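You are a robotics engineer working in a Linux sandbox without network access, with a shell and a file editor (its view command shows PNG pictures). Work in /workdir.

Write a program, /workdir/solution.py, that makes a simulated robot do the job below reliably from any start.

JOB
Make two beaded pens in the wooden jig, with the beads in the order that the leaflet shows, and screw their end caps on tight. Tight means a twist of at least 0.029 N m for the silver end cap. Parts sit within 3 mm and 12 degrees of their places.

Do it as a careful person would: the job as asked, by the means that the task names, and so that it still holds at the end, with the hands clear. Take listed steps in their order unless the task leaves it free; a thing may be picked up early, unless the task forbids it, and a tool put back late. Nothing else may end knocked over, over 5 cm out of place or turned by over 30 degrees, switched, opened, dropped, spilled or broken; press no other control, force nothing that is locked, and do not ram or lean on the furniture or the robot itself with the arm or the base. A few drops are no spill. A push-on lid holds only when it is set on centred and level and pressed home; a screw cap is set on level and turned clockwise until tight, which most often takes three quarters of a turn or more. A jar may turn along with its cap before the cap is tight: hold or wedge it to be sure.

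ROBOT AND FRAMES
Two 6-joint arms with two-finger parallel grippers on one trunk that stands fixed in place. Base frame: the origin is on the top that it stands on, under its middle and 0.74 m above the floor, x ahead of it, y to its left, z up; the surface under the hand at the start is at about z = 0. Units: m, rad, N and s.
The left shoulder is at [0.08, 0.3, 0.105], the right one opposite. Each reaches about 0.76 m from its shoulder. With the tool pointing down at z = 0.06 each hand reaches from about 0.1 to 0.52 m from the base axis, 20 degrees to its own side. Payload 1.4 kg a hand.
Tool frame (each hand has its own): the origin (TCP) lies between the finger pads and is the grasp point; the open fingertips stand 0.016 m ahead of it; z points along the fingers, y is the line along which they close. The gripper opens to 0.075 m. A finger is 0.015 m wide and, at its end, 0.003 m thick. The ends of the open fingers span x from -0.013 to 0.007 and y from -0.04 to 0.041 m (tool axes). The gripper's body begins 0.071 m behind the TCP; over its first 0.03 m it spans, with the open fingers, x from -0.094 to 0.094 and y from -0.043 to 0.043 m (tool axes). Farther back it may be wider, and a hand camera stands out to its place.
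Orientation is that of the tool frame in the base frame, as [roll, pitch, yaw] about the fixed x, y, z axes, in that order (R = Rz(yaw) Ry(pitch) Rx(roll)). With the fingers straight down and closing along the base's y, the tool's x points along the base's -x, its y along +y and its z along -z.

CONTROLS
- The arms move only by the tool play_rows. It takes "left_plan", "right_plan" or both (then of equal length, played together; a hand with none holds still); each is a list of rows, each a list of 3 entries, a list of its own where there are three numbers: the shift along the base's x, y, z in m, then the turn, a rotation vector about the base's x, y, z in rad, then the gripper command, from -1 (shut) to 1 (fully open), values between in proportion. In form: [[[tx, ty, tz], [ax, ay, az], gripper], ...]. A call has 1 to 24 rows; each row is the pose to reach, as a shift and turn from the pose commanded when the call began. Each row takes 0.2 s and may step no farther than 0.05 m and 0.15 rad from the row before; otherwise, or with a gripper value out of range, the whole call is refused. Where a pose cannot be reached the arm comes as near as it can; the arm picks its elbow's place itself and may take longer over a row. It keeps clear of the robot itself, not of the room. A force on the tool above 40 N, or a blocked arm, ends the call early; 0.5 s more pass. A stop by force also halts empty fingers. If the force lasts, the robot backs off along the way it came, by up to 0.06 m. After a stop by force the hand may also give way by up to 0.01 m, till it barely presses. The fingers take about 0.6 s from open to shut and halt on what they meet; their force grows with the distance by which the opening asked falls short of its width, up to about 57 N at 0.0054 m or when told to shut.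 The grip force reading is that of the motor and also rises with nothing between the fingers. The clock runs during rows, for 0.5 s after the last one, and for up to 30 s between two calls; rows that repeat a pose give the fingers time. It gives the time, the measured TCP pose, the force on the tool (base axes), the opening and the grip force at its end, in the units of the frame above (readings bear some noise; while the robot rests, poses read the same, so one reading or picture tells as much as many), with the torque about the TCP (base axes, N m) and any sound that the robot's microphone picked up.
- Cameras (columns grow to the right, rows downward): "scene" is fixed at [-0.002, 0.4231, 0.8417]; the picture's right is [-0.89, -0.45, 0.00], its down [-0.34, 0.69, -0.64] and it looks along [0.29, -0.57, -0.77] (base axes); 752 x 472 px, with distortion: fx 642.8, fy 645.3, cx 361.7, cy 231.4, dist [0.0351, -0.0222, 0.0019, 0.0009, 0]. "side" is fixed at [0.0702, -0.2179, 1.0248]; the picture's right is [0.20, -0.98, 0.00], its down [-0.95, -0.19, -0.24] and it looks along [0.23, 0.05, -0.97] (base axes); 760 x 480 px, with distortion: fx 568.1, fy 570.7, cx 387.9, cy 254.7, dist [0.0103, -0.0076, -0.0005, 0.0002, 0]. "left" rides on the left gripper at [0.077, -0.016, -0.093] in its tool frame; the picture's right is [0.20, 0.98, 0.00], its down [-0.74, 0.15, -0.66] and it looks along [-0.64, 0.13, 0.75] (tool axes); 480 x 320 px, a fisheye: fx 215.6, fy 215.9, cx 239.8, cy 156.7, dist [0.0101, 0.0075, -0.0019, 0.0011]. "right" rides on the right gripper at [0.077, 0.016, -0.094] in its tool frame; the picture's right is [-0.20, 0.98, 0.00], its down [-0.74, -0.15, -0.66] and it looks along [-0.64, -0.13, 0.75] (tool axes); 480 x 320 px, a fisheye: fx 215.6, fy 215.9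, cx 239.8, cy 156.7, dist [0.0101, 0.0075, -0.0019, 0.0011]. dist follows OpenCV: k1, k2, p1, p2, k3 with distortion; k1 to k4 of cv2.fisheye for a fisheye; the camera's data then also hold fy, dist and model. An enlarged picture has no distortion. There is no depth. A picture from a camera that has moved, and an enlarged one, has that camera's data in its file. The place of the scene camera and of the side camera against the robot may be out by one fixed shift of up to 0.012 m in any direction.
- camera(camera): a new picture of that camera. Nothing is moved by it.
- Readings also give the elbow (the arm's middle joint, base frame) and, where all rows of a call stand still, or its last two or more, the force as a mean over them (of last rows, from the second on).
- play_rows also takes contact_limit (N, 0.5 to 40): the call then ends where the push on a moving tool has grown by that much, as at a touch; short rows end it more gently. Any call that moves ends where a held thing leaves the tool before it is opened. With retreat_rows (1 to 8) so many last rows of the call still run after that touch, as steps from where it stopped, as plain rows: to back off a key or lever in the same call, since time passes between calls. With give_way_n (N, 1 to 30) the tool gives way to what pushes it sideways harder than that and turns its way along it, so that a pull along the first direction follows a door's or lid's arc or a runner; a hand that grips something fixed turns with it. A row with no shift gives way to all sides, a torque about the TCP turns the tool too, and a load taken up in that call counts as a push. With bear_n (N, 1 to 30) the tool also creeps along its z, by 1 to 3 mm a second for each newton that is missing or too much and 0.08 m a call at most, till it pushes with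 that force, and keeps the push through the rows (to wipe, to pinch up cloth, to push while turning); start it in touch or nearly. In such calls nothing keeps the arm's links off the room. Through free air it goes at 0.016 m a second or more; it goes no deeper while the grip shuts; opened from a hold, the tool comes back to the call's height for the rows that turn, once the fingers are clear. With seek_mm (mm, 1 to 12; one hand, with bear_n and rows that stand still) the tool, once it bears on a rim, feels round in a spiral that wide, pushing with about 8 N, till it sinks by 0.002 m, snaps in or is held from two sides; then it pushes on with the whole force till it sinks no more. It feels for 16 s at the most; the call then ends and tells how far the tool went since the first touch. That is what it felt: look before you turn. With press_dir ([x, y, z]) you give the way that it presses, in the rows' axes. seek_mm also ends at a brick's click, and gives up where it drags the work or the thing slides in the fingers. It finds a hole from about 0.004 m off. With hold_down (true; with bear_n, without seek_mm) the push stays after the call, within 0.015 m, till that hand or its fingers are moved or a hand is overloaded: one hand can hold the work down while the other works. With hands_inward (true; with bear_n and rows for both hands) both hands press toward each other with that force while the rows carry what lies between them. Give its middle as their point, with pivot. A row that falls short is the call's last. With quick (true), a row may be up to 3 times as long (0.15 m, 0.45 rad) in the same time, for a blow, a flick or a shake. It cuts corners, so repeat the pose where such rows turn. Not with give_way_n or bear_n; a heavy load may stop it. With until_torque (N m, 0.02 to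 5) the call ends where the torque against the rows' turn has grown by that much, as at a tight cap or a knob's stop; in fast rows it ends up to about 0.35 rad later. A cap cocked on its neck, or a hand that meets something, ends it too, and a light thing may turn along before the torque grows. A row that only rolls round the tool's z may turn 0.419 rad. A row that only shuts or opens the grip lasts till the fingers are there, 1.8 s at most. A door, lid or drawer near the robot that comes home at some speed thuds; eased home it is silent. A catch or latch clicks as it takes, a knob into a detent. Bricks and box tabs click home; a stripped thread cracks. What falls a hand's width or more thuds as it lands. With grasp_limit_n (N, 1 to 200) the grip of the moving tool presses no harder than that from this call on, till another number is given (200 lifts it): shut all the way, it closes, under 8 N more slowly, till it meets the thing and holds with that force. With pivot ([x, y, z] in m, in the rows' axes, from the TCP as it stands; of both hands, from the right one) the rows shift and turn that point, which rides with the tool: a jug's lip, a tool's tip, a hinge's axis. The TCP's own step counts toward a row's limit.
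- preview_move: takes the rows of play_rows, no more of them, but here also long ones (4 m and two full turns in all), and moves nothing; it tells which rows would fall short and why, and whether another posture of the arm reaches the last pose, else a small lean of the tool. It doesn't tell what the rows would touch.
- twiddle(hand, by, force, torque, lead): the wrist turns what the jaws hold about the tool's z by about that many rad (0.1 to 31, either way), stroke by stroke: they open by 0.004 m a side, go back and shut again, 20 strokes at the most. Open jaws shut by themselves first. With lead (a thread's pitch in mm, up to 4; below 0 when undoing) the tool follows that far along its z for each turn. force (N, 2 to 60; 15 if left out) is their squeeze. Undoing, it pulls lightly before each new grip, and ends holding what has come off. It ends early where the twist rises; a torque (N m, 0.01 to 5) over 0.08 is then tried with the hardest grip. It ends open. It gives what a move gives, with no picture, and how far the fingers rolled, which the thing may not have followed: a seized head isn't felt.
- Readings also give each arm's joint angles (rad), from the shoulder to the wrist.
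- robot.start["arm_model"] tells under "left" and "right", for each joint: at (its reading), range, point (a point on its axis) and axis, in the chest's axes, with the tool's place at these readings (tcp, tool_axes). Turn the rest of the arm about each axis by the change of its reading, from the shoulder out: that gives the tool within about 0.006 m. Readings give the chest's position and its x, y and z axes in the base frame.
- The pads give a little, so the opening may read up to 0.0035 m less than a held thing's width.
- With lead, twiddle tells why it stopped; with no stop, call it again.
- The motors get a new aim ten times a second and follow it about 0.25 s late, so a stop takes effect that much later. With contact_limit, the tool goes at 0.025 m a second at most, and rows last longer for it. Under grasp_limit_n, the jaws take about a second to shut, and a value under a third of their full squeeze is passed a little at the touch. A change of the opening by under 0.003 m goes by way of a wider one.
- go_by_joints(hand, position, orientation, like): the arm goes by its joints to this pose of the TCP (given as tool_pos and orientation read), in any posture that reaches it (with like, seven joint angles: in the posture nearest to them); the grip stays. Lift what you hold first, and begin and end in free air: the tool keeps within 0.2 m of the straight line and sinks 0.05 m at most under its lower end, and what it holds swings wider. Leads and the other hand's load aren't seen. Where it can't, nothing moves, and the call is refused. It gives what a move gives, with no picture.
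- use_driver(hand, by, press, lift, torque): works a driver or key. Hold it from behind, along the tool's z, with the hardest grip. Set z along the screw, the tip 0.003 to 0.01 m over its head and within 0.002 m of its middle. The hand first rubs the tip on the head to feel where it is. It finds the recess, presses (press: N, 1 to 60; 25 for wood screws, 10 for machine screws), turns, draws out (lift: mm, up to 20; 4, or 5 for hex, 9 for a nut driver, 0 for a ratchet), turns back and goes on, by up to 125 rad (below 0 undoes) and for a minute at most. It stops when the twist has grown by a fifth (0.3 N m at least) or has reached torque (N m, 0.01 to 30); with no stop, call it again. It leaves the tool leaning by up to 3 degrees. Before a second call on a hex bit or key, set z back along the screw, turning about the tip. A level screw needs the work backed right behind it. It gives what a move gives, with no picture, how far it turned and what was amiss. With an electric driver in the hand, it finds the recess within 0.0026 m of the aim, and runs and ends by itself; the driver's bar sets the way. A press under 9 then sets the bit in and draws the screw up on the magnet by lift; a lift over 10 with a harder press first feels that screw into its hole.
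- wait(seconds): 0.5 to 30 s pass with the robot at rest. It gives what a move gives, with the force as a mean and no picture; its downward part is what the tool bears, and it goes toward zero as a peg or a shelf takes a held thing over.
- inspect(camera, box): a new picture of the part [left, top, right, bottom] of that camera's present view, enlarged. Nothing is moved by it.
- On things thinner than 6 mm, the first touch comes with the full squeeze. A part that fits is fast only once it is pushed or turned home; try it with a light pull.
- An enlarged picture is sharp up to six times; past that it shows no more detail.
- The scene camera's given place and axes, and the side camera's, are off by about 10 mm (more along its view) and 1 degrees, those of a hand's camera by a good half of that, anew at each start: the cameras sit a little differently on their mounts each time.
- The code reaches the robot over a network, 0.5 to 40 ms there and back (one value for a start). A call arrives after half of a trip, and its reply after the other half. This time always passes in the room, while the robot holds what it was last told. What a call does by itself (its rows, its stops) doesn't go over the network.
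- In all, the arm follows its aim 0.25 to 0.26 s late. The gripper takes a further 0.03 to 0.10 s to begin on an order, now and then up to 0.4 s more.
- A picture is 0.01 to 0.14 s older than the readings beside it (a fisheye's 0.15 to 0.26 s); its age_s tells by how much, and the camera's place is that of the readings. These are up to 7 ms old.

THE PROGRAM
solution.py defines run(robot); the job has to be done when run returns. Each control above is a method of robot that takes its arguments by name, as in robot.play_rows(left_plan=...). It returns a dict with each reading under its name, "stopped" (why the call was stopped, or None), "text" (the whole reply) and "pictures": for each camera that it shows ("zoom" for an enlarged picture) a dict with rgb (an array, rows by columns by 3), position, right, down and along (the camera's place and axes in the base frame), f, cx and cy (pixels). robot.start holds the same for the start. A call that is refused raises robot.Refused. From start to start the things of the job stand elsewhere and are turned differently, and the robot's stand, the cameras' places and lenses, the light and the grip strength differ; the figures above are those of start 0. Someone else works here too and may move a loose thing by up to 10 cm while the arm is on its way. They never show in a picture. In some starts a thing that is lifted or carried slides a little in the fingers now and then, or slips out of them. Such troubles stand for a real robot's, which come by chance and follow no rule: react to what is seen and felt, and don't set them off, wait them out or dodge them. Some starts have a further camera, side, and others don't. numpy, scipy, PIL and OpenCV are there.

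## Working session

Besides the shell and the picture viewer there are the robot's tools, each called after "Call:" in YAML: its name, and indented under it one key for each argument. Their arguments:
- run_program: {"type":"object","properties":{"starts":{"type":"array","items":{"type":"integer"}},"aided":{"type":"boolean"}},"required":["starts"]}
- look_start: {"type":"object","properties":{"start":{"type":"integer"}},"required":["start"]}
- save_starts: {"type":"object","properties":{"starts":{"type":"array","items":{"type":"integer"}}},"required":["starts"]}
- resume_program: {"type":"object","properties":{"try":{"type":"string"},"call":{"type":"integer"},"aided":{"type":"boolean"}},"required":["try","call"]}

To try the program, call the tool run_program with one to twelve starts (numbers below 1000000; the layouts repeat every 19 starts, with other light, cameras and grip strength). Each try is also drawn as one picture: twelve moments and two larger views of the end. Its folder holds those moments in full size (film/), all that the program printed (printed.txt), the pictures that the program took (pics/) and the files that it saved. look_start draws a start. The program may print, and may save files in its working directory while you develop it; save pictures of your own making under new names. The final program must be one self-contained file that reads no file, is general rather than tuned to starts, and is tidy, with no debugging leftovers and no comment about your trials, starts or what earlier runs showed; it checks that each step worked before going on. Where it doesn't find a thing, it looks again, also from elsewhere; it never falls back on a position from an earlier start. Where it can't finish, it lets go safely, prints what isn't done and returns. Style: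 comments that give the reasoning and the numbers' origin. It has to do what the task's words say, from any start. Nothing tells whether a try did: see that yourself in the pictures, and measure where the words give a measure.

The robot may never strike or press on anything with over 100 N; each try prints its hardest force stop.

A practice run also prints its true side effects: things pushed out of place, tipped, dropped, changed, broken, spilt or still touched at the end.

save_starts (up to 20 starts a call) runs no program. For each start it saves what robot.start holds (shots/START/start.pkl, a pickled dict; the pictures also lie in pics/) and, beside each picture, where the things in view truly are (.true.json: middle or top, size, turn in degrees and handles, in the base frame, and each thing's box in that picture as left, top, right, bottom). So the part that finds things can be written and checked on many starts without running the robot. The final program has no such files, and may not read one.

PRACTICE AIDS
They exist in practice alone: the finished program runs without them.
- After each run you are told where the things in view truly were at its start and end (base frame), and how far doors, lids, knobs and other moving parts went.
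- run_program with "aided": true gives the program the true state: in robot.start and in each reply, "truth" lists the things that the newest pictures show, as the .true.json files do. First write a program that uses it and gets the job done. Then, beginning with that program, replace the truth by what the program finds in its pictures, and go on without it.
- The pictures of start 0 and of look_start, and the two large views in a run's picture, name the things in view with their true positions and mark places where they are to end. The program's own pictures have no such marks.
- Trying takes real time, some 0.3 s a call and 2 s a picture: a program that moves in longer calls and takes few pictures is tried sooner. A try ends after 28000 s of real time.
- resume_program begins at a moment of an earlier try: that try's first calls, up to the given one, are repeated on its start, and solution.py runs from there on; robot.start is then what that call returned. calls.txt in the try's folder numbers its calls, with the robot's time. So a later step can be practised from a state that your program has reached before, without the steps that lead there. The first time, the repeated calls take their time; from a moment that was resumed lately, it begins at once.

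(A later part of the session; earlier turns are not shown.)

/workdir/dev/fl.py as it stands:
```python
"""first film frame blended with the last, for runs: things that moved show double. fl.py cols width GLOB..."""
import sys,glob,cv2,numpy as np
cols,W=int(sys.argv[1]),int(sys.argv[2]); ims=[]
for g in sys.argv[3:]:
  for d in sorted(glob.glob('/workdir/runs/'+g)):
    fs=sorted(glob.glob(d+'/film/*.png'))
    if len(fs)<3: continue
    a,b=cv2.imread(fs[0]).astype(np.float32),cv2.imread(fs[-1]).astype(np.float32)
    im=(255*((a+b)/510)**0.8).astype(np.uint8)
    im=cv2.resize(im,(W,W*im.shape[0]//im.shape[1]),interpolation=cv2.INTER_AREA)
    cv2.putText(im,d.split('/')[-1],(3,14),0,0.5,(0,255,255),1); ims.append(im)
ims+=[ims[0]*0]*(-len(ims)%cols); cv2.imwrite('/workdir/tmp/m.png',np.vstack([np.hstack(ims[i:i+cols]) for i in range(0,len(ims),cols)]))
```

View /workdir/tmp/m.png

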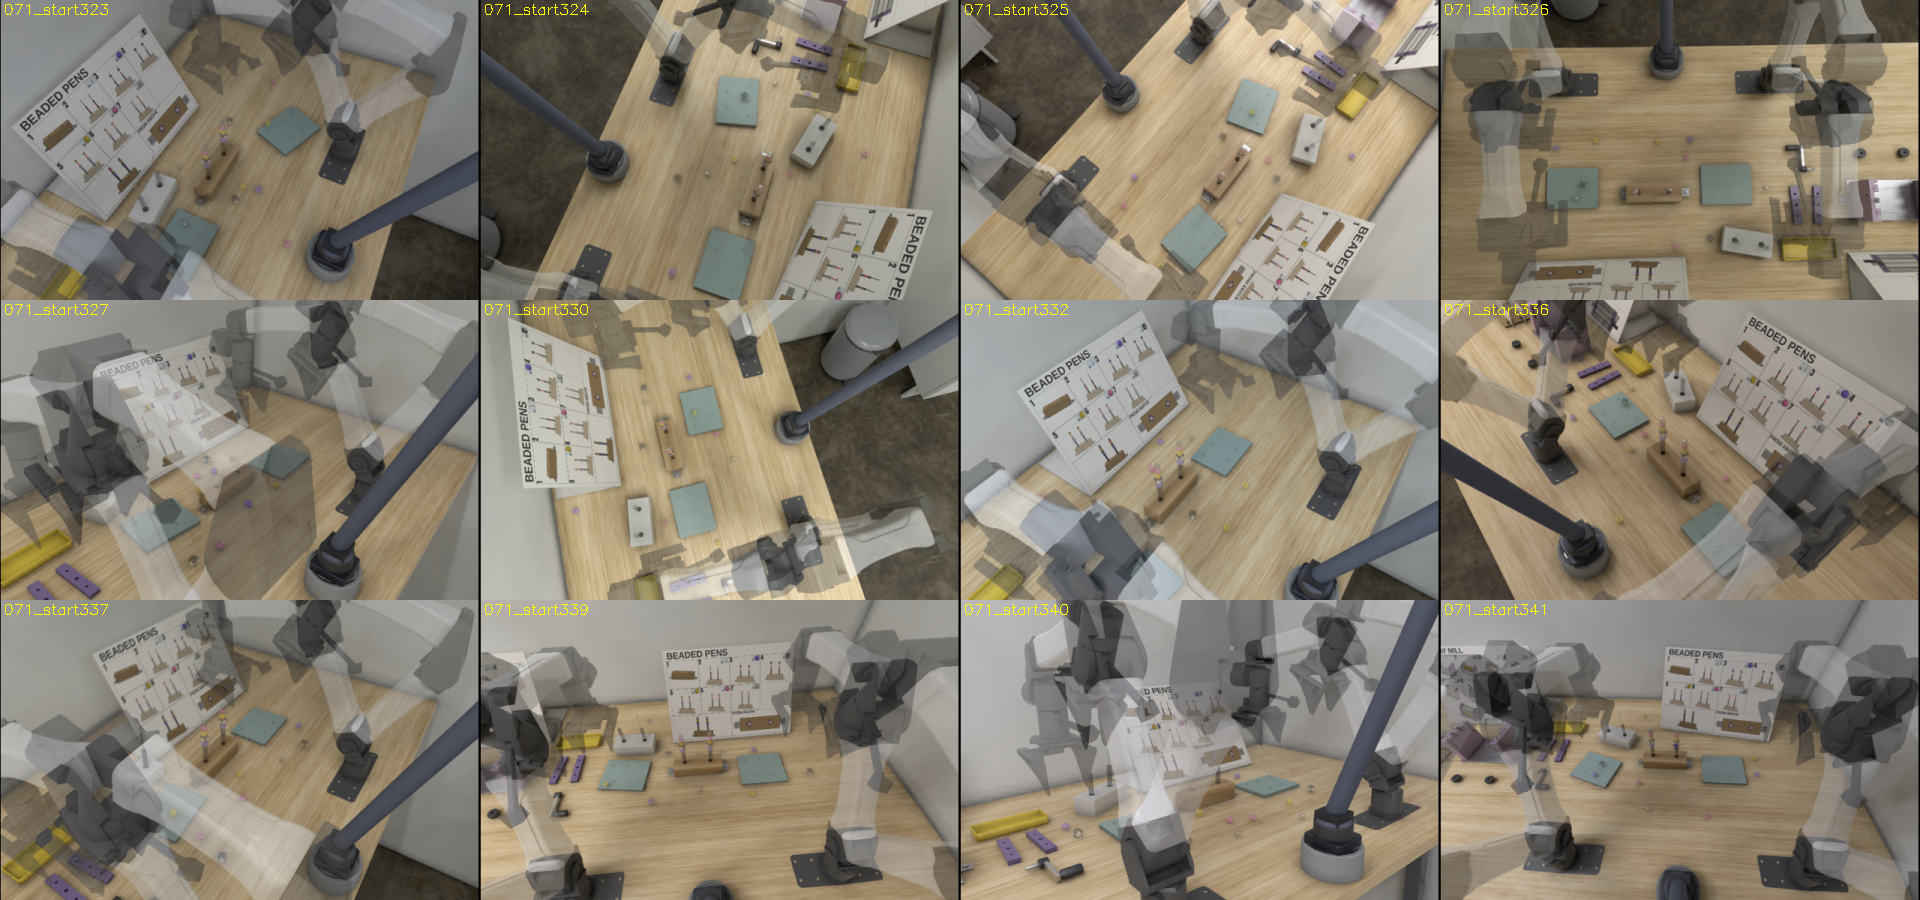

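View /workdir/runs/071_start327/film.png

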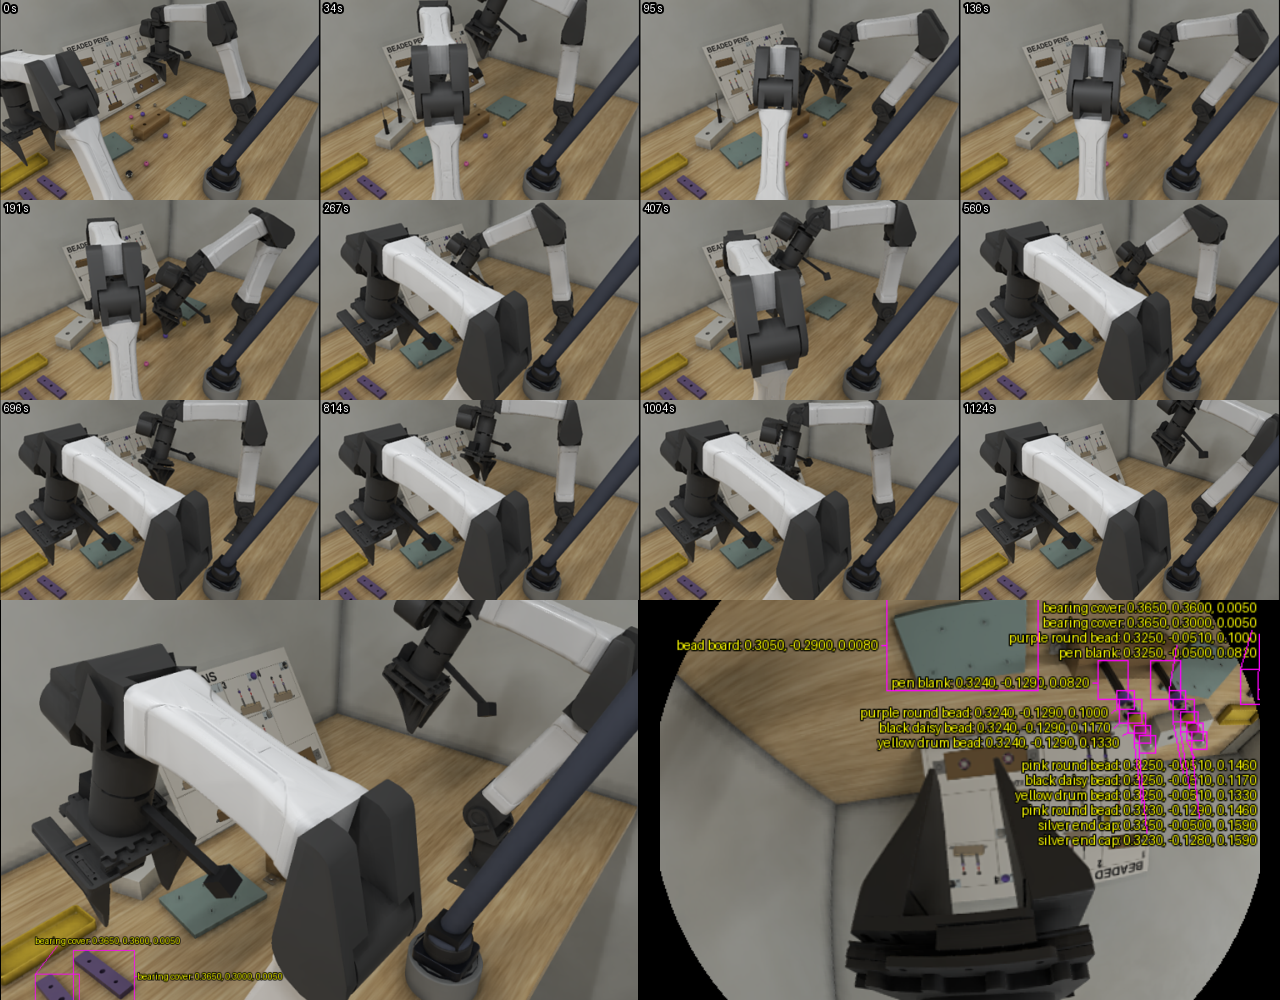

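View /workdir/runs/071_start340/film.png

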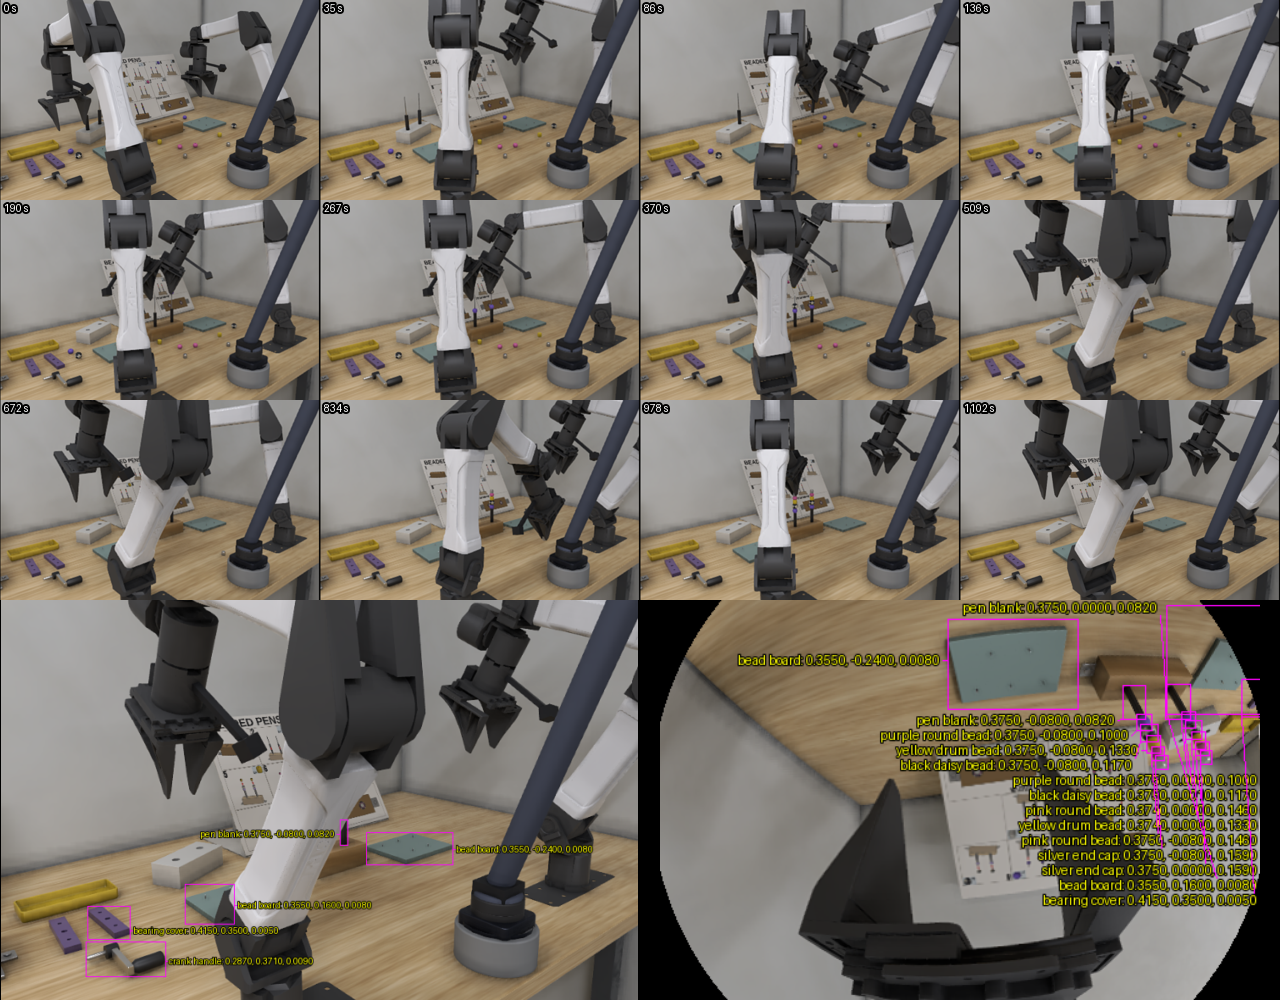

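View /workdir/runs/071_start337/film.png

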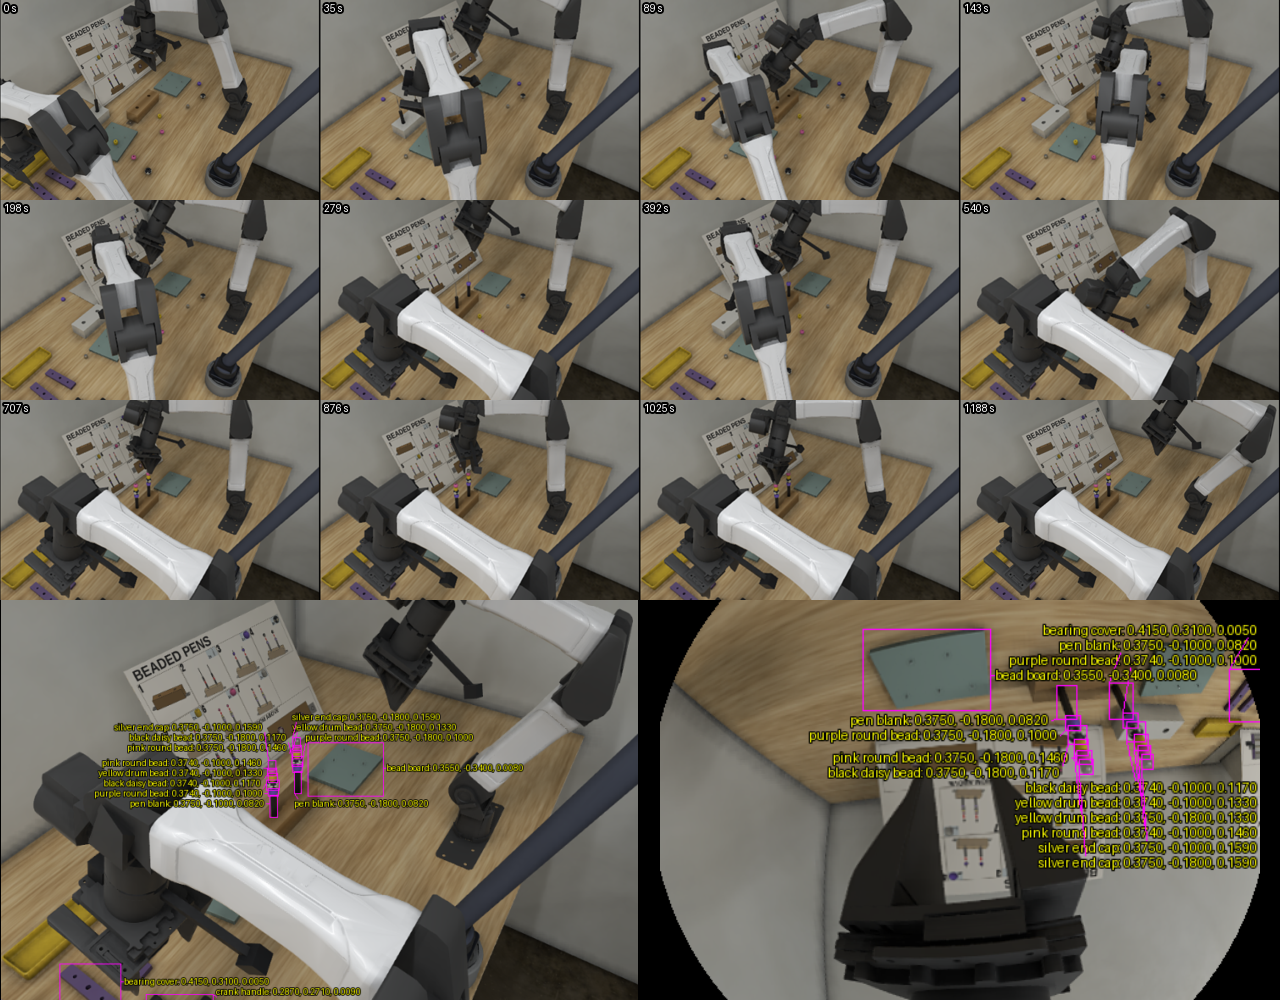

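```bash
cd /workdir; for s in 325 327 337; do echo == $s; grep -n -i -E "left the|leaves|slip|thud|held thing" runs/071_start$s/calls.txt | head -5; done; head -5 runs/071_start337/calls.txt | cut -c1-200; grep -n "slipped out" -B12 -A6 solution.py | head -80
python3 - <<'E'
import cv2,glob,numpy as np
fs=sorted(glob.glob('/workdir/runs/071_start337/film/*.png')); print(fs)
ims=[cv2.imread(fs[i]) for i in (3,5,11)]
h,w=ims[0].shape[:2]
cv2.imwrite('/workdir/tmp/m.png',np.hstack([cv2.resize(im[int(h*.4):,int(w*.1):int(w*.55)],None,fx=1.6,fy=1.6) for im in ims]))
E
```

```text
== 325
== 327
== 337
1 1.4 s play_rows
2 2.1 s go_by_joints
3 2.9 s go_by_joints
4 5.0 s play_rows
5 6.0 s wait
454-        self.set_jaws(width)
455-        self.rig.play({self: [self.aim]})
456-
457-    def shut(self, force):
458-        self.jaws = -1.0
459-        self.rig.play({self: [self.aim]}, grasp_limit_n=force)
460-
461-    def mind_load(self):
462-        """Fingers that have lost their load open again, since they may have shut on a rod."""
463-        if self.grip and self.width < 4 * MM:
464-            grip, self.grip = self.grip, None
465-            self.open(grip.width + 10 * MM)
466:            raise Lost("the load has slipped out of the fingers")
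467-
468-    def anchor(self):
469-        """Rows count from the commanded pose, which no reading tells; going by joints sets it."""
470-        p, R = self.chain.pose(self.motors)
471-        self.aim = self.motors
472-        try:
['/workdir/runs/071_start337/film/00_0s.png', '/workdir/runs/071_start337/film/01_35s.png', '/workdir/runs/071_start337/film/02_89s.png', '/workdir/runs/071_start337/film/03_143s.png', '/workdir/runs/071_start337/film/04_198s.png', '/workdir/runs/071_start337/film/05_279s.png', '/workdir/runs/071_start337/film/06_392s.png', '/workdir/runs/071_start337/film/07_540s.png', '/workdir/runs/071_start337/film/08_707s.png', '/workdir/runs/071_start337/film/09_876s.png', '/workdir/runs/071_start337/film/10_1025s.png', '/workdir/runs/071_start337/film/11_1188s.png']
```

View /workdir/tmp/m.png

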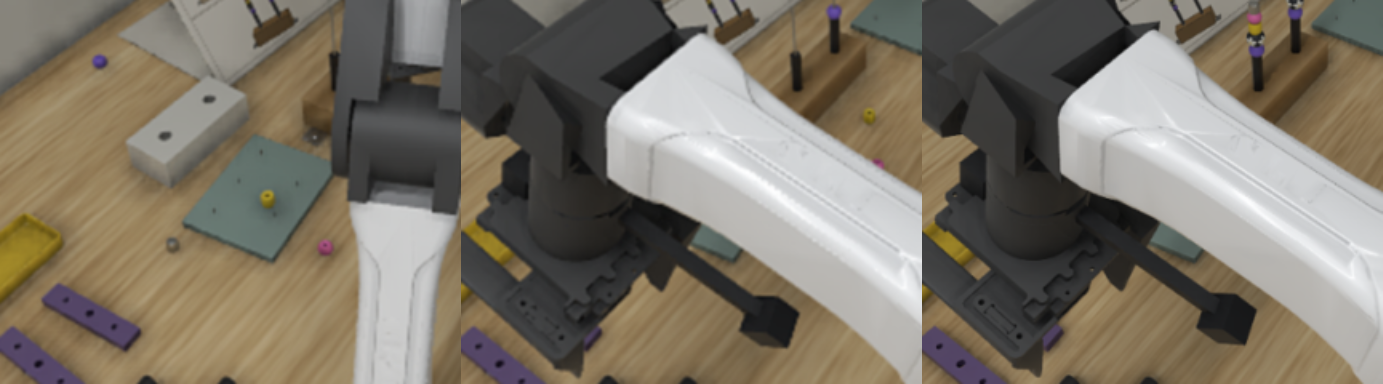

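Call:
run_program:
  starts: [328,329,331,333,334,335,338,19003,38013,57002,76018,95010]
  aided: false

```text
start 328: the program ran to its end; ended at 1026 s after 800 calls; force stops 0; side effects: none; picture: runs/072_start328/film.png
truly, at the start (base frame, m): pen blank middle [0.464, 0.183, 0.082], turned -75.0 degrees; purple round bead middle [0.562, 0.213, 0.008], turned -96.0 degrees; black daisy bead middle [0.246, -0.07, 0.009], turned -56.0 degrees; yellow drum bead middle [0.44, -0.072, 0.007], turned 6.0 degrees; pink round bead middle [0.299, -0.085, 0.007], turned -51.0 degrees; pen blank middle [0.48, 0.113, 0.082], turned -75.0 degrees; purple round bead middle [0.224, -0.129, 0.008], turned -56.0 degrees; black daisy bead middle [0.267, -0.313, 0.009], turned 53.0 degrees; yellow drum bead middle [0.43, -0.166, 0.007], turned -27.0 degrees; pink round bead middle [0.463, -0.124, 0.007], turned -110.0 degrees; silver end cap middle [0.461, 0.025, 0.007], turned 135.0 degrees; silver end cap middle [0.471, -0.202, 0.007], turned 48.0 degrees; bearing cover middle [0.415, 0.35, 0.005], turned -87.0 degrees; bead board middle [0.355, -0.24, 0.008], turned -90.0 degrees; bearing cover middle [0.415, 0.41, 0.005], turned -93.0 degrees; crank handle middle [0.287, 0.371, 0.009], turned -90.0 degrees
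truly, at the end (base frame, m): pen blank middle [0.375, -0.08, 0.082], turned -145.0 degrees; purple round bead middle [0.375, -0.08, 0.1], turned -128.0 degrees; black daisy bead middle [0.375, 0.0, 0.117], turned -52.0 degrees; yellow drum bead middle [0.375, 0.0, 0.133], turned -62.0 degrees; pink round bead middle [0.375, 0.0, 0.146], turned -27.0 degrees; pen blank middle [0.375, 0.0, 0.082], turned -95.0 degrees; purple round bead middle [0.375, 0.0, 0.1], turned -31.0 degrees; black daisy bead middle [0.375, -0.08, 0.117], turned 126.0 degrees; yellow drum bead middle [0.375, -0.08, 0.133], turned -15.0 degrees; pink round bead middle [0.375, -0.08, 0.146], turned -87.0 degrees; silver end cap middle [0.375, 0.0, 0.159], turned 20.0 degrees; silver end cap middle [0.375, -0.08, 0.159], turned 18.0 degrees; crank handle middle [0.287, 0.371, 0.009], turned -90.0 degrees; bead board middle [0.355, -0.24, 0.008], turned -90.0 degrees; bead board middle [0.355, 0.16, 0.008], turned -90.0 degrees; bearing cover middle [0.415, 0.35, 0.005], turned -87.0 degrees
Both pens are made.

start 329: the program ran to its end; ended at 1023 s after 823 calls; force stops 0; side effects: none; picture: runs/072_start329/film.png
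truly, at the start (base frame, m): pen blank middle [0.463, 0.227, 0.082], turned -84.0 degrees; purple round bead middle [0.26, 0.033, 0.008], turned -111.0 degrees; black daisy bead middle [0.304, 0.006, 0.009], turned -84.0 degrees; yellow drum bead middle [0.601, 0.09, 0.007], turned -155.0 degrees; pink round bead middle [0.535, 0.247, 0.007], turned 40.0 degrees; pen blank middle [0.467, 0.155, 0.082], turned -84.0 degrees; purple round bead middle [0.198, -0.116, 0.008], turned 61.0 degrees; black daisy bead middle [0.229, -0.035, 0.009], turned -22.0 degrees; yellow drum bead middle [0.457, -0.199, 0.007], turned -4.0 degrees; pink round bead middle [0.155, -0.164, 0.007], turned 145.0 degrees; silver end cap middle [0.443, 0.067, 0.007], turned 48.0 degrees; silver end cap middle [0.191, -0.026, 0.007], turned -67.0 degrees; bearing cover middle [0.415, 0.35, 0.005], turned -87.0 degrees; bead board middle [0.355, -0.24, 0.008], turned -90.0 degrees; pen blank rack middle [0.464, 0.191, 0.02], turned -84.0 degrees; bearing cover middle [0.415, 0.41, 0.005], turned -93.0 degrees
truly, at the end (base frame, m): pen blank middle [0.375, -0.08, 0.082], turned -94.0 degrees; purple round bead middle [0.375, -0.08, 0.1], turned -136.0 degrees; black daisy bead middle [0.375, 0.0, 0.117], turned -120.0 degrees; yellow drum bead middle [0.375, 0.0, 0.133], turned 165.0 degrees; pink round bead middle [0.375, 0.0, 0.146], turned -40.0 degrees; pen blank middle [0.375, 0.0, 0.082], turned -35.0 degrees; purple round bead middle [0.375, 0.0, 0.1], turned 83.0 degrees; black daisy bead middle [0.375, -0.081, 0.117], turned -43.0 degrees; yellow drum bead middle [0.375, -0.081, 0.133], turned 19.0 degrees; pink round bead middle [0.375, -0.081, 0.146], turned 169.0 degrees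; silver end cap middle [0.375, 0.0, 0.159], turned -17.0 degrees; silver end cap middle [0.375, -0.08, 0.159], turned -167.0 degrees; crank handle middle [0.287, 0.371, 0.009], turned -90.0 degrees; bead board middle [0.355, -0.24, 0.008], turned -90.0 degrees; bead board middle [0.355, 0.16, 0.008], turned -90.0 degrees; bearing cover middle [0.415, 0.35, 0.005], turned -87.0 degrees
Both pens are made.

start 331: the program ran to its end; ended at 1138 s after 944 calls; force stops 0; side effects: none; picture: runs/072_start331/film.png
truly, at the start (base frame, m): pen blank middle [0.557, 0.208, 0.082], turned -98.0 degrees; black daisy bead middle [0.474, 0.158, 0.009], turned 36.0 degrees; yellow drum bead middle [0.193, -0.062, 0.007], turned -61.0 degrees; pink round bead middle [0.328, 0.027, 0.007], turned -26.0 degrees; pen blank middle [0.545, 0.137, 0.082], turned -98.0 degrees; purple round bead middle [0.503, -0.002, 0.008], turned 163.0 degrees; black daisy bead middle [0.502, -0.092, 0.009], turned 50.0 degrees; yellow drum bead middle [0.257, -0.162, 0.007], turned -156.0 degrees; pink round bead middle [0.482, -0.137, 0.007], turned -50.0 degrees; silver end cap middle [0.238, 0.026, 0.007], turned 124.0 degrees; silver end cap middle [0.45, -0.27, 0.007], turned 170.0 degrees; bearing cover middle [0.415, 0.35, 0.005], turned -87.0 degrees; bead board middle [0.355, -0.24, 0.008], turned -90.0 degrees; bearing cover middle [0.415, 0.41, 0.005], turned -93.0 degrees; crank handle middle [0.287, 0.371, 0.009], turned -90.0 degrees; bead board middle [0.355, 0.16, 0.008], turned -90.0 degrees
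truly, at the end (base frame, m): pen blank middle [0.375, 0.0, 0.082], turned -95.0 degrees; purple round bead middle [0.375, 0.0, 0.1], turned -47.0 degrees; black daisy bead middle [0.375, -0.08, 0.117], turned 30.0 degrees; yellow drum bead middle [0.375, -0.001, 0.133], turned -67.0 degrees; pink round bead middle [0.375, -0.08, 0.146], turned -53.0 degrees; pen blank middle [0.375, -0.08, 0.082], turned 145.0 degrees; purple round bead middle [0.375, -0.08, 0.1], turned 128.0 degrees; black daisy bead middle [0.375, 0.0, 0.117], turned 43.0 degrees; yellow drum bead middle [0.375, -0.08, 0.133], turned -163.0 degrees; pink round bead middle [0.375, 0.0, 0.146], turned 170.0 degrees; silver end cap middle [0.375, 0.0, 0.159], turned 44.0 degrees; silver end cap middle [0.375, -0.08, 0.159], turned 114.0 degrees; crank handle middle [0.287, 0.371, 0.009], turned -90.0 degrees; bead board middle [0.355, -0.24, 0.008], turned -90.0 degrees; bead board middle [0.355, 0.16, 0.008], turned -90.0 degrees; bearing cover middle [0.415, 0.35, 0.005], turned -87.0 degrees
Trouble: the yellow bead is not where it was seen
Both pens are made.

start 333: the program ran to its end; ended at 1158 s after 962 calls; force stops 0; side effects: none; picture: runs/072_start333/film.png
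truly, at the start (base frame, m): pen blank middle [0.432, 0.194, 0.082], turned -115.0 degrees; purple round bead middle [0.189, -0.129, 0.008], turned 35.0 degrees; black daisy bead middle [0.119, -0.133, 0.009], turned -157.0 degrees; yellow drum bead middle [0.543, 0.232, 0.007], turned -37.0 degrees; pink round bead middle [0.342, -0.022, 0.007], turned -136.0 degrees; pen blank middle [0.399, 0.13, 0.082], turned -115.0 degrees; purple round bead middle [0.364, -0.122, 0.008], turned -23.0 degrees; black daisy bead middle [0.174, -0.241, 0.01], turned -43.0 degrees; yellow drum bead middle [0.034, -0.134, 0.007], turned 86.0 degrees; pink round bead middle [0.384, -0.202, 0.007], turned -123.0 degrees; silver end cap middle [0.222, 0.006, 0.007], turned -48.0 degrees; silver end cap middle [0.231, -0.139, 0.007], turned 115.0 degrees; catch tray middle [0.43, 0.375, 0.009], turned -90.0 degrees; bearing cover middle [0.315, 0.35, 0.005], turned -87.0 degrees; pen blank rack middle [0.415, 0.163, 0.02], turned -115.0 degrees; leaflet middle [0.518, -0.167, 0.133], turned -90.0 degrees
truly, at the end (base frame, m): pen blank middle [0.275, -0.08, 0.082], turned -156.0 degrees; purple round bead middle [0.274, 0.0, 0.101], turned 56.0 degrees; black daisy bead middle [0.274, -0.08, 0.117], turned -125.0 degrees; yellow drum bead middle [0.275, -0.08, 0.133], turned -116.0 degrees; pink round bead middle [0.275, -0.08, 0.146], turned 149.0 degrees; pen blank middle [0.275, 0.0, 0.082], turned -154.0 degrees; purple round bead middle [0.274, -0.08, 0.1], turned -12.0 degrees; black daisy bead middle [0.275, 0.0, 0.117], turned -11.0 degrees; yellow drum bead middle [0.275, 0.0, 0.133], turned 79.0 degrees; pink round bead middle [0.275, 0.0, 0.146], turned -90.0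 degrees; silver end cap middle [0.275, 0.0, 0.159], turned -111.0 degrees; silver end cap middle [0.275, -0.08, 0.159], turned 66.0 degrees; bead board middle [0.255, -0.24, 0.008], turned -90.0 degrees; crank handle middle [0.187, 0.371, 0.009], turned -90.0 degrees; bearing cover middle [0.315, 0.35, 0.005], turned -87.0 degrees; bearing cover middle [0.315, 0.41, 0.005], turned -93.0 degrees
Trouble: the right arm finds no free way
Trouble: the load has slipped out of the fingers
Both pens are made.

start 334: the program ran to its end; ended at 1002 s after 788 calls; force stops 0; side effects: none; picture: runs/072_start334/film.png
truly, at the start (base frame, m): pen blank middle [0.439, 0.329, 0.082], turned -89.0 degrees; purple round bead middle [0.413, 0.162, 0.008], turned -79.0 degrees; black daisy bead middle [0.393, 0.102, 0.009], turned 71.0 degrees; yellow drum bead middle [0.108, 0.152, 0.007], turned -88.0 degrees; pink round bead middle [0.501, 0.321, 0.007], turned -176.0 degrees; pen blank middle [0.437, 0.257, 0.082], turned -89.0 degrees; purple round bead middle [0.133, -0.198, 0.008], turned -96.0 degrees; black daisy bead middle [0.199, -0.156, 0.009], turned 83.0 degrees; yellow drum bead middle [0.169, 0.105, 0.007], turned 128.0 degrees; pink round bead middle [0.388, -0.113, 0.007], turned -65.0 degrees; silver end cap middle [0.262, 0.103, 0.007], turned 170.0 degrees; silver end cap middle [0.421, 0.015, 0.007], turned 59.0 degrees; pen blank rack middle [0.437, 0.293, 0.02], turned -89.0 degrees; bead board middle [0.305, 0.31, 0.008], turned -90.0 degrees; bead board middle [0.305, -0.09, 0.008], turned -90.0 degrees; leaflet middle [0.589, 0.01, 0.133], turned -90.0 degrees
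truly, at the end (base frame, m): pen blank middle [0.325, 0.07, 0.082], turned -95.0 degrees; purple round bead middle [0.325, 0.07, 0.1], turned -80.0 degrees; black daisy bead middle [0.325, 0.15, 0.117], turned 45.0 degrees; yellow drum bead middle [0.325, 0.15, 0.133], turned -136.0 degrees; pink round bead middle [0.325, 0.15, 0.146], turned 145.0 degrees; pen blank middle [0.325, 0.15, 0.082], turned -96.0 degrees; purple round bead middle [0.325, 0.15, 0.1], turned -24.0 degrees; black daisy bead middle [0.325, 0.07, 0.117], turned 99.0 degrees; yellow drum bead middle [0.325, 0.07, 0.133], turned 103.0 degrees; pink round bead middle [0.325, 0.07, 0.146], turned -90.0 degrees; silver end cap middle [0.325, 0.07, 0.159], turned 75.0 degrees; silver end cap middle [0.325, 0.15, 0.159], turned -68.0 degrees; bead board middle [0.305, 0.31, 0.008], turned -90.0 degrees; pen blank rack middle [0.437, 0.293, 0.02], turned -89.0 degrees; crank handle middle [0.237, 0.521, 0.009], turned -90.0 degrees; bead board middle [0.305, -0.09, 0.008], turned -90.0 degrees
Both pens are made.

start 335: the program ran to its end; ended at 1120 s after 902 calls; force stops 0; side effects: none; picture: runs/072_start335/film.png
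truly, at the start (base frame, m): pen blank middle [0.397, 0.196, 0.082], turned -90.0 degrees; purple round bead middle [0.402, -0.045, 0.008], turned -5.0 degrees; black daisy bead middle [0.214, 0.283, 0.009], turned 22.0 degrees; yellow drum bead middle [0.217, 0.046, 0.007], turned -21.0 degrees; pink round bead middle [0.299, 0.286, 0.007], turned -62.0 degrees; pen blank middle [0.394, 0.124, 0.082], turned -90.0 degrees; purple round bead middle [0.386, -0.083, 0.008], turned 92.0 degrees; black daisy bead middle [0.351, -0.158, 0.009], turned -154.0 degrees; yellow drum bead middle [0.257, -0.387, 0.007], turned 107.0 degrees; pink round bead middle [0.311, -0.162, 0.007], turned 9.0 degrees; silver end cap middle [0.232, -0.135, 0.007], turned 91.0 degrees; silver end cap middle [0.325, -0.081, 0.007], turned 15.0 degrees; catch tray middle [0.43, 0.375, 0.009], turned -90.0 degrees; bearing cover middle [0.315, 0.35, 0.005], turned -87.0 degrees; pen blank rack middle [0.395, 0.16, 0.02], turned -90.0 degrees; bearing cover middle [0.315, 0.41, 0.005], turned -93.0 degrees
truly, at the end (base frame, m): pen blank middle [0.275, -0.08, 0.082], turned -151.0 degrees; purple round bead middle [0.276, -0.081, 0.1], turned -19.0 degrees; black daisy bead middle [0.275, -0.001, 0.117], turned -77.0 degrees; yellow drum bead middle [0.276, -0.081, 0.133], turned -52.0 degrees; pink round bead middle [0.275, 0.0, 0.146], turned -170.0 degrees; pen blank middle [0.275, 0.0, 0.082], turned -155.0 degrees; purple round bead middle [0.275, 0.0, 0.1], turned 97.0 degrees; black daisy bead middle [0.276, -0.08, 0.117], turned -156.0 degrees; yellow drum bead middle [0.275, 0.0, 0.133], turned -150.0 degrees; pink round bead middle [0.276, -0.081, 0.146], turned 21.0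 degrees; silver end cap middle [0.276, -0.08, 0.159], turned 11.0 degrees; silver end cap middle [0.275, 0.0, 0.159], turned 104.0 degrees; bead board middle [0.255, -0.24, 0.008], turned -90.0 degrees; crank handle middle [0.187, 0.371, 0.009], turned -90.0 degrees; bearing cover middle [0.315, 0.35, 0.005], turned -87.0 degrees; bearing cover middle [0.315, 0.41, 0.005], turned -93.0 degrees
Trouble: the pink bead is not where it was seen
Both pens are made.

start 338: the program ran to its end; ended at 1125 s after 886 calls; force stops 0; side effects: none; picture: runs/072_start338/film.png
truly, at the start (base frame, m): pen blank middle [0.446, 0.227, 0.082], turned -108.0 degrees; purple round bead middle [0.245, -0.108, 0.008], turned 1.0 degrees; black daisy bead middle [0.278, 0.294, 0.009], turned 71.0 degrees; yellow drum bead middle [0.223, 0.072, 0.007], turned 25.0 degrees; pink round bead middle [0.375, 0.054, 0.007], turned -122.0 degrees; pen blank middle [0.421, 0.159, 0.082], turned -108.0 degrees; purple round bead middle [0.208, -0.247, 0.008], turned -46.0 degrees; black daisy bead middle [0.221, -0.31, 0.009], turned -143.0 degrees; yellow drum bead middle [0.388, -0.094, 0.007], turned 47.0 degrees; pink round bead middle [0.379, -0.006, 0.007], turned -9.0 degrees; silver end cap middle [0.226, -0.012, 0.007], turned 135.0 degrees; silver end cap middle [0.379, -0.166, 0.006], turned 166.0 degrees; bearing cover middle [0.365, 0.35, 0.005], turned -87.0 degrees; pen blank rack middle [0.434, 0.193, 0.02], turned -108.0 degrees; bead board middle [0.321, -0.242, 0.008], turned -90.0 degrees; leaflet middle [0.546, -0.234, 0.133], turned -90.0 degrees
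truly, at the end (base frame, m): pen blank middle [0.325, 0.0, 0.082], turned 145.0 degrees; purple round bead middle [0.325, 0.0, 0.1], turned 7.0 degrees; black daisy bead middle [0.324, 0.0, 0.117], turned -5.0 degrees; yellow drum bead middle [0.325, 0.0, 0.133], turned 29.0 degrees; pink round bead middle [0.326, -0.08, 0.146], turned -101.0 degrees; pen blank middle [0.325, -0.08, 0.082], turned 145.0 degrees; purple round bead middle [0.325, -0.08, 0.1], turned 24.0 degrees; black daisy bead middle [0.326, -0.08, 0.117], turned -74.0 degrees; yellow drum bead middle [0.326, -0.08, 0.133], turned 95.0 degrees; pink round bead middle [0.325, 0.0, 0.146], turned 143.0 degrees; silver end cap middle [0.325, 0.0, 0.159], turned 55.0 degrees; silver end cap middle [0.325, -0.08, 0.159], turned 153.0 degrees; crank handle middle [0.237, 0.371, 0.009], turned -90.0 degrees; bead board middle [0.321, -0.242, 0.008], turned -90.0 degrees; bearing cover middle [0.365, 0.35, 0.005], turned -87.0 degrees; bead board middle [0.305, 0.16, 0.008], turned -90.0 degrees
Both pens are made.

start 19003: the program ran to its end; ended at 1032 s after 811 calls; force stops 0; side effects: none; picture: runs/072_start19003/film.png
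truly, at the start (base frame, m): pen blank middle [0.518, 0.24, 0.082], turned -100.0 degrees; purple round bead middle [0.227, 0.063, 0.008], turned 23.0 degrees; black daisy bead middle [0.499, 0.109, 0.009], turned 173.0 degrees; yellow drum bead middle [0.232, -0.028, 0.007], turned 120.0 degrees; pink round bead middle [0.279, 0.051, 0.007], turned -20.0 degrees; pen blank middle [0.503, 0.17, 0.082], turned -100.0 degrees; purple round bead middle [0.246, -0.316, 0.008], turned -118.0 degrees; black daisy bead middle [0.35, -0.234, 0.019], turned -152.0 degrees; yellow drum bead middle [0.227, -0.202, 0.007], turned 8.0 degrees; pink round bead middle [0.517, 0.015, 0.007], turned -46.0 degrees; silver end cap middle [0.368, 0.271, 0.007], turned 124.0 degrees; silver end cap middle [0.386, -0.253, 0.017], turned -104.0 degrees; bearing cover middle [0.415, 0.35, 0.005], turned -87.0 degrees; bead board middle [0.358, -0.266, 0.008], turned -90.0 degrees; bearing cover middle [0.415, 0.41, 0.005], turned -93.0 degrees; pen blank rack middle [0.51, 0.205, 0.02], turned -100.0 degrees
truly, at the end (base frame, m): pen blank middle [0.376, 0.0, 0.082], turned 151.0 degrees; purple round bead middle [0.375, 0.0, 0.1], turned 42.0 degrees; black daisy bead middle [0.376, 0.0, 0.117], turned 72.0 degrees; yellow drum bead middle [0.375, -0.08, 0.133], turned 87.0 degrees; pink round bead middle [0.376, 0.0, 0.146], turned -32.0 degrees; pen blank middle [0.375, -0.08, 0.082], turned 146.0 degrees; purple round bead middle [0.375, -0.08, 0.1], turned -48.0 degrees; black daisy bead middle [0.375, -0.08, 0.117], turned -134.0 degrees; yellow drum bead middle [0.376, 0.0, 0.133], turned -20.0 degrees; pink round bead middle [0.375, -0.08, 0.146], turned -83.0 degrees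; silver end cap middle [0.376, 0.0, 0.159], turned 6.0 degrees; silver end cap middle [0.375, -0.08, 0.159], turned -98.0 degrees; crank handle middle [0.287, 0.371, 0.009], turned -90.0 degrees; bead board middle [0.36, -0.266, 0.008], turned -89.0 degrees; bead board middle [0.355, 0.16, 0.008], turned -90.0 degrees; bearing cover middle [0.415, 0.35, 0.005], turned -87.0 degrees
Trouble: a pin of the board stands beside the end cap
Both pens are made.

start 38013: the program ran to its end; ended at 1028 s after 849 calls; force stops 0; side effects: none; picture: runs/072_start38013/film.png
truly, at the start (base frame, m): pen blank middle [0.471, 0.302, 0.082], turned -113.0 degrees; purple round bead middle [0.167, 0.367, 0.008], turned 45.0 degrees; black daisy bead middle [0.307, 0.326, 0.019], turned -162.0 degrees; yellow drum bead middle [0.235, 0.18, 0.007], turned 14.0 degrees; pink round bead middle [0.289, 0.2, 0.007], turned -110.0 degrees; pen blank middle [0.441, 0.237, 0.082], turned -113.0 degrees; purple round bead middle [0.357, -0.203, 0.008], turned -74.0 degrees; black daisy bead middle [0.398, -0.14, 0.009], turned -13.0 degrees; yellow drum bead middle [0.1, 0.026, 0.007], turned -82.0 degrees; pink round bead middle [0.367, -0.031, 0.007], turned -88.0 degrees; silver end cap middle [0.359, 0.371, 0.006], turned -87.0 degrees; silver end cap middle [0.396, 0.056, 0.007], turned -153.0 degrees; pen blank rack middle [0.456, 0.27, 0.02], turned -113.0 degrees; bead board middle [0.273, 0.306, 0.008], turned -90.0 degrees; bearing cover middle [0.315, 0.45, 0.005], turned -87.0 degrees; catch tray middle [0.43, 0.475, 0.009], turned -90.0 degrees
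truly, at the end (base frame, m): pen blank middle [0.275, 0.1, 0.082], turned -155.0 degrees; purple round bead middle [0.274, 0.1, 0.1], turned -121.0 degrees; black daisy bead middle [0.275, 0.02, 0.117], turned 133.0 degrees; yellow drum bead middle [0.275, 0.02, 0.133], turned 36.0 degrees; pink round bead middle [0.274, 0.1, 0.146], turned -140.0 degrees; pen blank middle [0.275, 0.02, 0.082], turned -145.0 degrees; purple round bead middle [0.275, 0.02, 0.1], turned -30.0 degrees; black daisy bead middle [0.275, 0.1, 0.117], turned 20.0 degrees; yellow drum bead middle [0.274, 0.1, 0.133], turned -20.0 degrees; pink round bead middle [0.275, 0.02, 0.146], turned -54.0 degrees; silver end cap middle [0.275, 0.021, 0.159], turned -62.0 degrees; silver end cap middle [0.275, 0.1, 0.159], turned 138.0 degrees; bead board middle [0.273, 0.306, 0.008], turned -90.0 degrees; bead board middle [0.255, -0.14, 0.008], turned -90.0 degrees; bearing cover middle [0.315, 0.45, 0.005], turned -87.0 degrees; crank handle middle [0.187, 0.471, 0.009], turned -90.0 degrees
Trouble: a pin of the board stands beside the daisy bead
Both pens are made.

start 57002: the program ran to its end; ended at 1095 s after 858 calls; force stops 0; side effects: none; picture: runs/072_start57002/film.png
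truly, at the start (base frame, m): pen blank middle [0.483, 0.256, 0.082], turned -70.0 degrees; purple round bead middle [0.616, 0.264, 0.008], turned -115.0 degrees; black daisy bead middle [0.491, 0.081, 0.009], turned 81.0 degrees; yellow drum bead middle [0.326, 0.191, 0.017], turned -151.0 degrees; pink round bead middle [0.443, 0.109, 0.007], turned -141.0 degrees; pen blank middle [0.506, 0.188, 0.082], turned -70.0 degrees; purple round bead middle [0.183, -0.159, 0.008], turned -56.0 degrees; black daisy bead middle [0.303, 0.084, 0.009], turned 143.0 degrees; yellow drum bead middle [0.386, -0.292, 0.007], turned 84.0 degrees; pink round bead middle [0.211, -0.235, 0.007], turned -69.0 degrees; silver end cap middle [0.479, -0.071, 0.007], turned 84.0 degrees; silver end cap middle [0.448, -0.108, 0.007], turned -5.0 degrees; bearing cover middle [0.415, 0.4, 0.005], turned -87.0 degrees; pen blank rack middle [0.494, 0.222, 0.02], turned -70.0 degrees; bead board middle [0.315, 0.21, 0.008], turned -73.0 degrees; bead board middle [0.412, -0.183, 0.008], turned -96.0 degrees
truly, at the end (base frame, m): pen blank middle [0.375, 0.049, 0.082], turned -151.0 degrees; purple round bead middle [0.374, -0.03, 0.1], turned -140.0 degrees; black daisy bead middle [0.375, 0.049, 0.117], turned 75.0 degrees; yellow drum bead middle [0.375, 0.049, 0.133], turned -163.0 degrees; pink round bead middle [0.375, -0.03, 0.146], turned -129.0 degrees; pen blank middle [0.375, -0.03, 0.082], turned 145.0 degrees; purple round bead middle [0.375, 0.049, 0.1], turned -26.0 degrees; black daisy bead middle [0.374, -0.03, 0.117], turned 128.0 degrees; yellow drum bead middle [0.375, -0.03, 0.133], turned 118.0 degrees; pink round bead middle [0.375, 0.049, 0.146], turned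 7.0 degrees; silver end cap middle [0.375, -0.03, 0.159], turned 14.0 degrees; silver end cap middle [0.375, 0.049, 0.159], turned 106.0 degrees; crank handle middle [0.287, 0.421, 0.009], turned -90.0 degrees; bead board middle [0.315, 0.21, 0.008], turned -73.0 degrees; bearing cover middle [0.415, 0.4, 0.005], turned -87.0 degrees; bead board middle [0.413, -0.184, 0.008], turned -97.0 degrees
Both pens are made.

start 76018: the program ran to its end; ended at 993 s after 781 calls; force stops 0; side effects: none; picture: runs/072_start76018/film.png
truly, at the start (base frame, m): pen blank middle [0.491, 0.286, 0.082], turned -106.0 degrees; purple round bead middle [0.308, 0.292, 0.018], turned -20.0 degrees; black daisy bead middle [0.348, 0.277, 0.019], turned -61.0 degrees; yellow drum bead middle [0.614, 0.168, 0.007], turned 52.0 degrees; pink round bead middle [0.289, 0.139, 0.007], turned 127.0 degrees; pen blank middle [0.469, 0.217, 0.082], turned -106.0 degrees; purple round bead middle [0.339, -0.249, 0.008], turned 106.0 degrees; black daisy bead middle [0.448, 0.029, 0.009], turned 119.0 degrees; yellow drum bead middle [0.405, -0.254, 0.007], turned 131.0 degrees; pink round bead middle [0.187, -0.076, 0.007], turned 147.0 degrees; silver end cap middle [0.538, 0.132, 0.007], turned 115.0 degrees; silver end cap middle [0.201, 0.098, 0.007], turned -54.0 degrees; bead board middle [0.338, 0.297, 0.008], turned -108.0 degrees; pen blank rack middle [0.48, 0.252, 0.02], turned -106.0 degrees; bearing cover middle [0.415, 0.45, 0.005], turned -87.0 degrees; bead board middle [0.355, -0.14, 0.008], turned -90.0 degrees
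truly, at the end (base frame, m): pen blank middle [0.375, 0.1, 0.082], turned -95.0 degrees; purple round bead middle [0.375, 0.1, 0.1], turned -65.0 degrees; black daisy bead middle [0.375, 0.02, 0.117], turned -98.0 degrees; yellow drum bead middle [0.375, 0.1, 0.133], turned 5.0 degrees; pink round bead middle [0.375, 0.02, 0.146], turned 100.0 degrees; pen blank middle [0.375, 0.02, 0.082], turned 144.0 degrees; purple round bead middle [0.375, 0.02, 0.101], turned 138.0 degrees; black daisy bead middle [0.375, 0.1, 0.117], turned 162.0 degrees; yellow drum bead middle [0.375, 0.02, 0.133], turned 157.0 degrees; pink round bead middle [0.375, 0.099, 0.146], turned 180.0 degrees; silver end cap middle [0.375, 0.1, 0.159], turned -8.0 degrees; silver end cap middle [0.375, 0.02, 0.159], turned -163.0 degrees; bead board middle [0.338, 0.296, 0.008], turned -108.0 degrees; crank handle middle [0.287, 0.471, 0.009], turned -90.0 degrees; bead board middle [0.355, -0.14, 0.008], turned -90.0 degrees; bearing cover middle [0.415, 0.45, 0.005], turned -87.0 degrees
Both pens are made.

start 95010: the program ran to its end; ended at 1096 s after 872 calls; force stops 0; side effects: none; picture: runs/072_start95010/film.png
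truly, at the start (base frame, m): pen blank middle [0.432, 0.194, 0.082], turned -115.0 degrees; purple round bead middle [0.189, -0.129, 0.008], turned 35.0 degrees; black daisy bead middle [0.119, -0.133, 0.009], turned -157.0 degrees; yellow drum bead middle [0.543, 0.232, 0.007], turned -37.0 degrees; pink round bead middle [0.342, -0.022, 0.007], turned -136.0 degrees; pen blank middle [0.399, 0.13, 0.082], turned -115.0 degrees; purple round bead middle [0.364, -0.122, 0.008], turned -23.0 degrees; black daisy bead middle [0.174, -0.241, 0.01], turned -43.0 degrees; yellow drum bead middle [0.034, -0.134, 0.007], turned 86.0 degrees; pink round bead middle [0.384, -0.202, 0.007], turned -123.0 degrees; silver end cap middle [0.222, 0.006, 0.007], turned -48.0 degrees; silver end cap middle [0.231, -0.139, 0.007], turned 115.0 degrees; catch tray middle [0.43, 0.375, 0.009], turned -90.0 degrees; bearing cover middle [0.315, 0.35, 0.005], turned -87.0 degrees; pen blank rack middle [0.415, 0.163, 0.02], turned -115.0 degrees; leaflet middle [0.518, -0.167, 0.133], turned -90.0 degrees
truly, at the end (base frame, m): pen blank middle [0.275, -0.08, 0.082], turned -88.0 degrees; purple round bead middle [0.275, 0.0, 0.1], turned 53.0 degrees; black daisy bead middle [0.275, -0.08, 0.117], turned -116.0 degrees; yellow drum bead middle [0.275, -0.08, 0.133], turned -80.0 degrees; pink round bead middle [0.275, -0.08, 0.146], turned 156.0 degrees; pen blank middle [0.275, 0.0, 0.082], turned -154.0 degrees; purple round bead middle [0.275, -0.08, 0.1], turned -2.0 degrees; black daisy bead middle [0.275, 0.0, 0.117], turned -1.0 degrees; yellow drum bead middle [0.275, 0.0, 0.133], turned 80.0 degrees; pink round bead middle [0.275, 0.0, 0.146], turned -88.0 degrees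; silver end cap middle [0.275, 0.0, 0.159], turned -63.0 degrees; silver end cap middle [0.275, -0.08, 0.159], turned 36.0 degrees; bead board middle [0.255, -0.24, 0.008], turned -90.0 degrees; crank handle middle [0.187, 0.371, 0.009], turned -90.0 degrees; bearing cover middle [0.315, 0.35, 0.005], turned -87.0 degrees; bearing cover middle [0.315, 0.41, 0.005], turned -93.0 degrees
Trouble: the right arm finds no free way
Both pens are made.
```

```bash
cd /workdir; python3 dev/fl.py 4 480 '072_*'; cmp solution.py tmp/solution_clean3.py && echo same; cat runs/07[12]_*/printed.txt | sed -E 's/(purple|daisy|yellow|pink) bead|end cap/PART/' | sort | uniq -c
```

```text
same
     24 Both pens are made.
      8 Trouble: a pin of the board stands beside the PART
      6 Trouble: the PART is not where it was seen
      4 Trouble: the load has slipped out of the fingers
      2 Trouble: the right arm finds no free way
```

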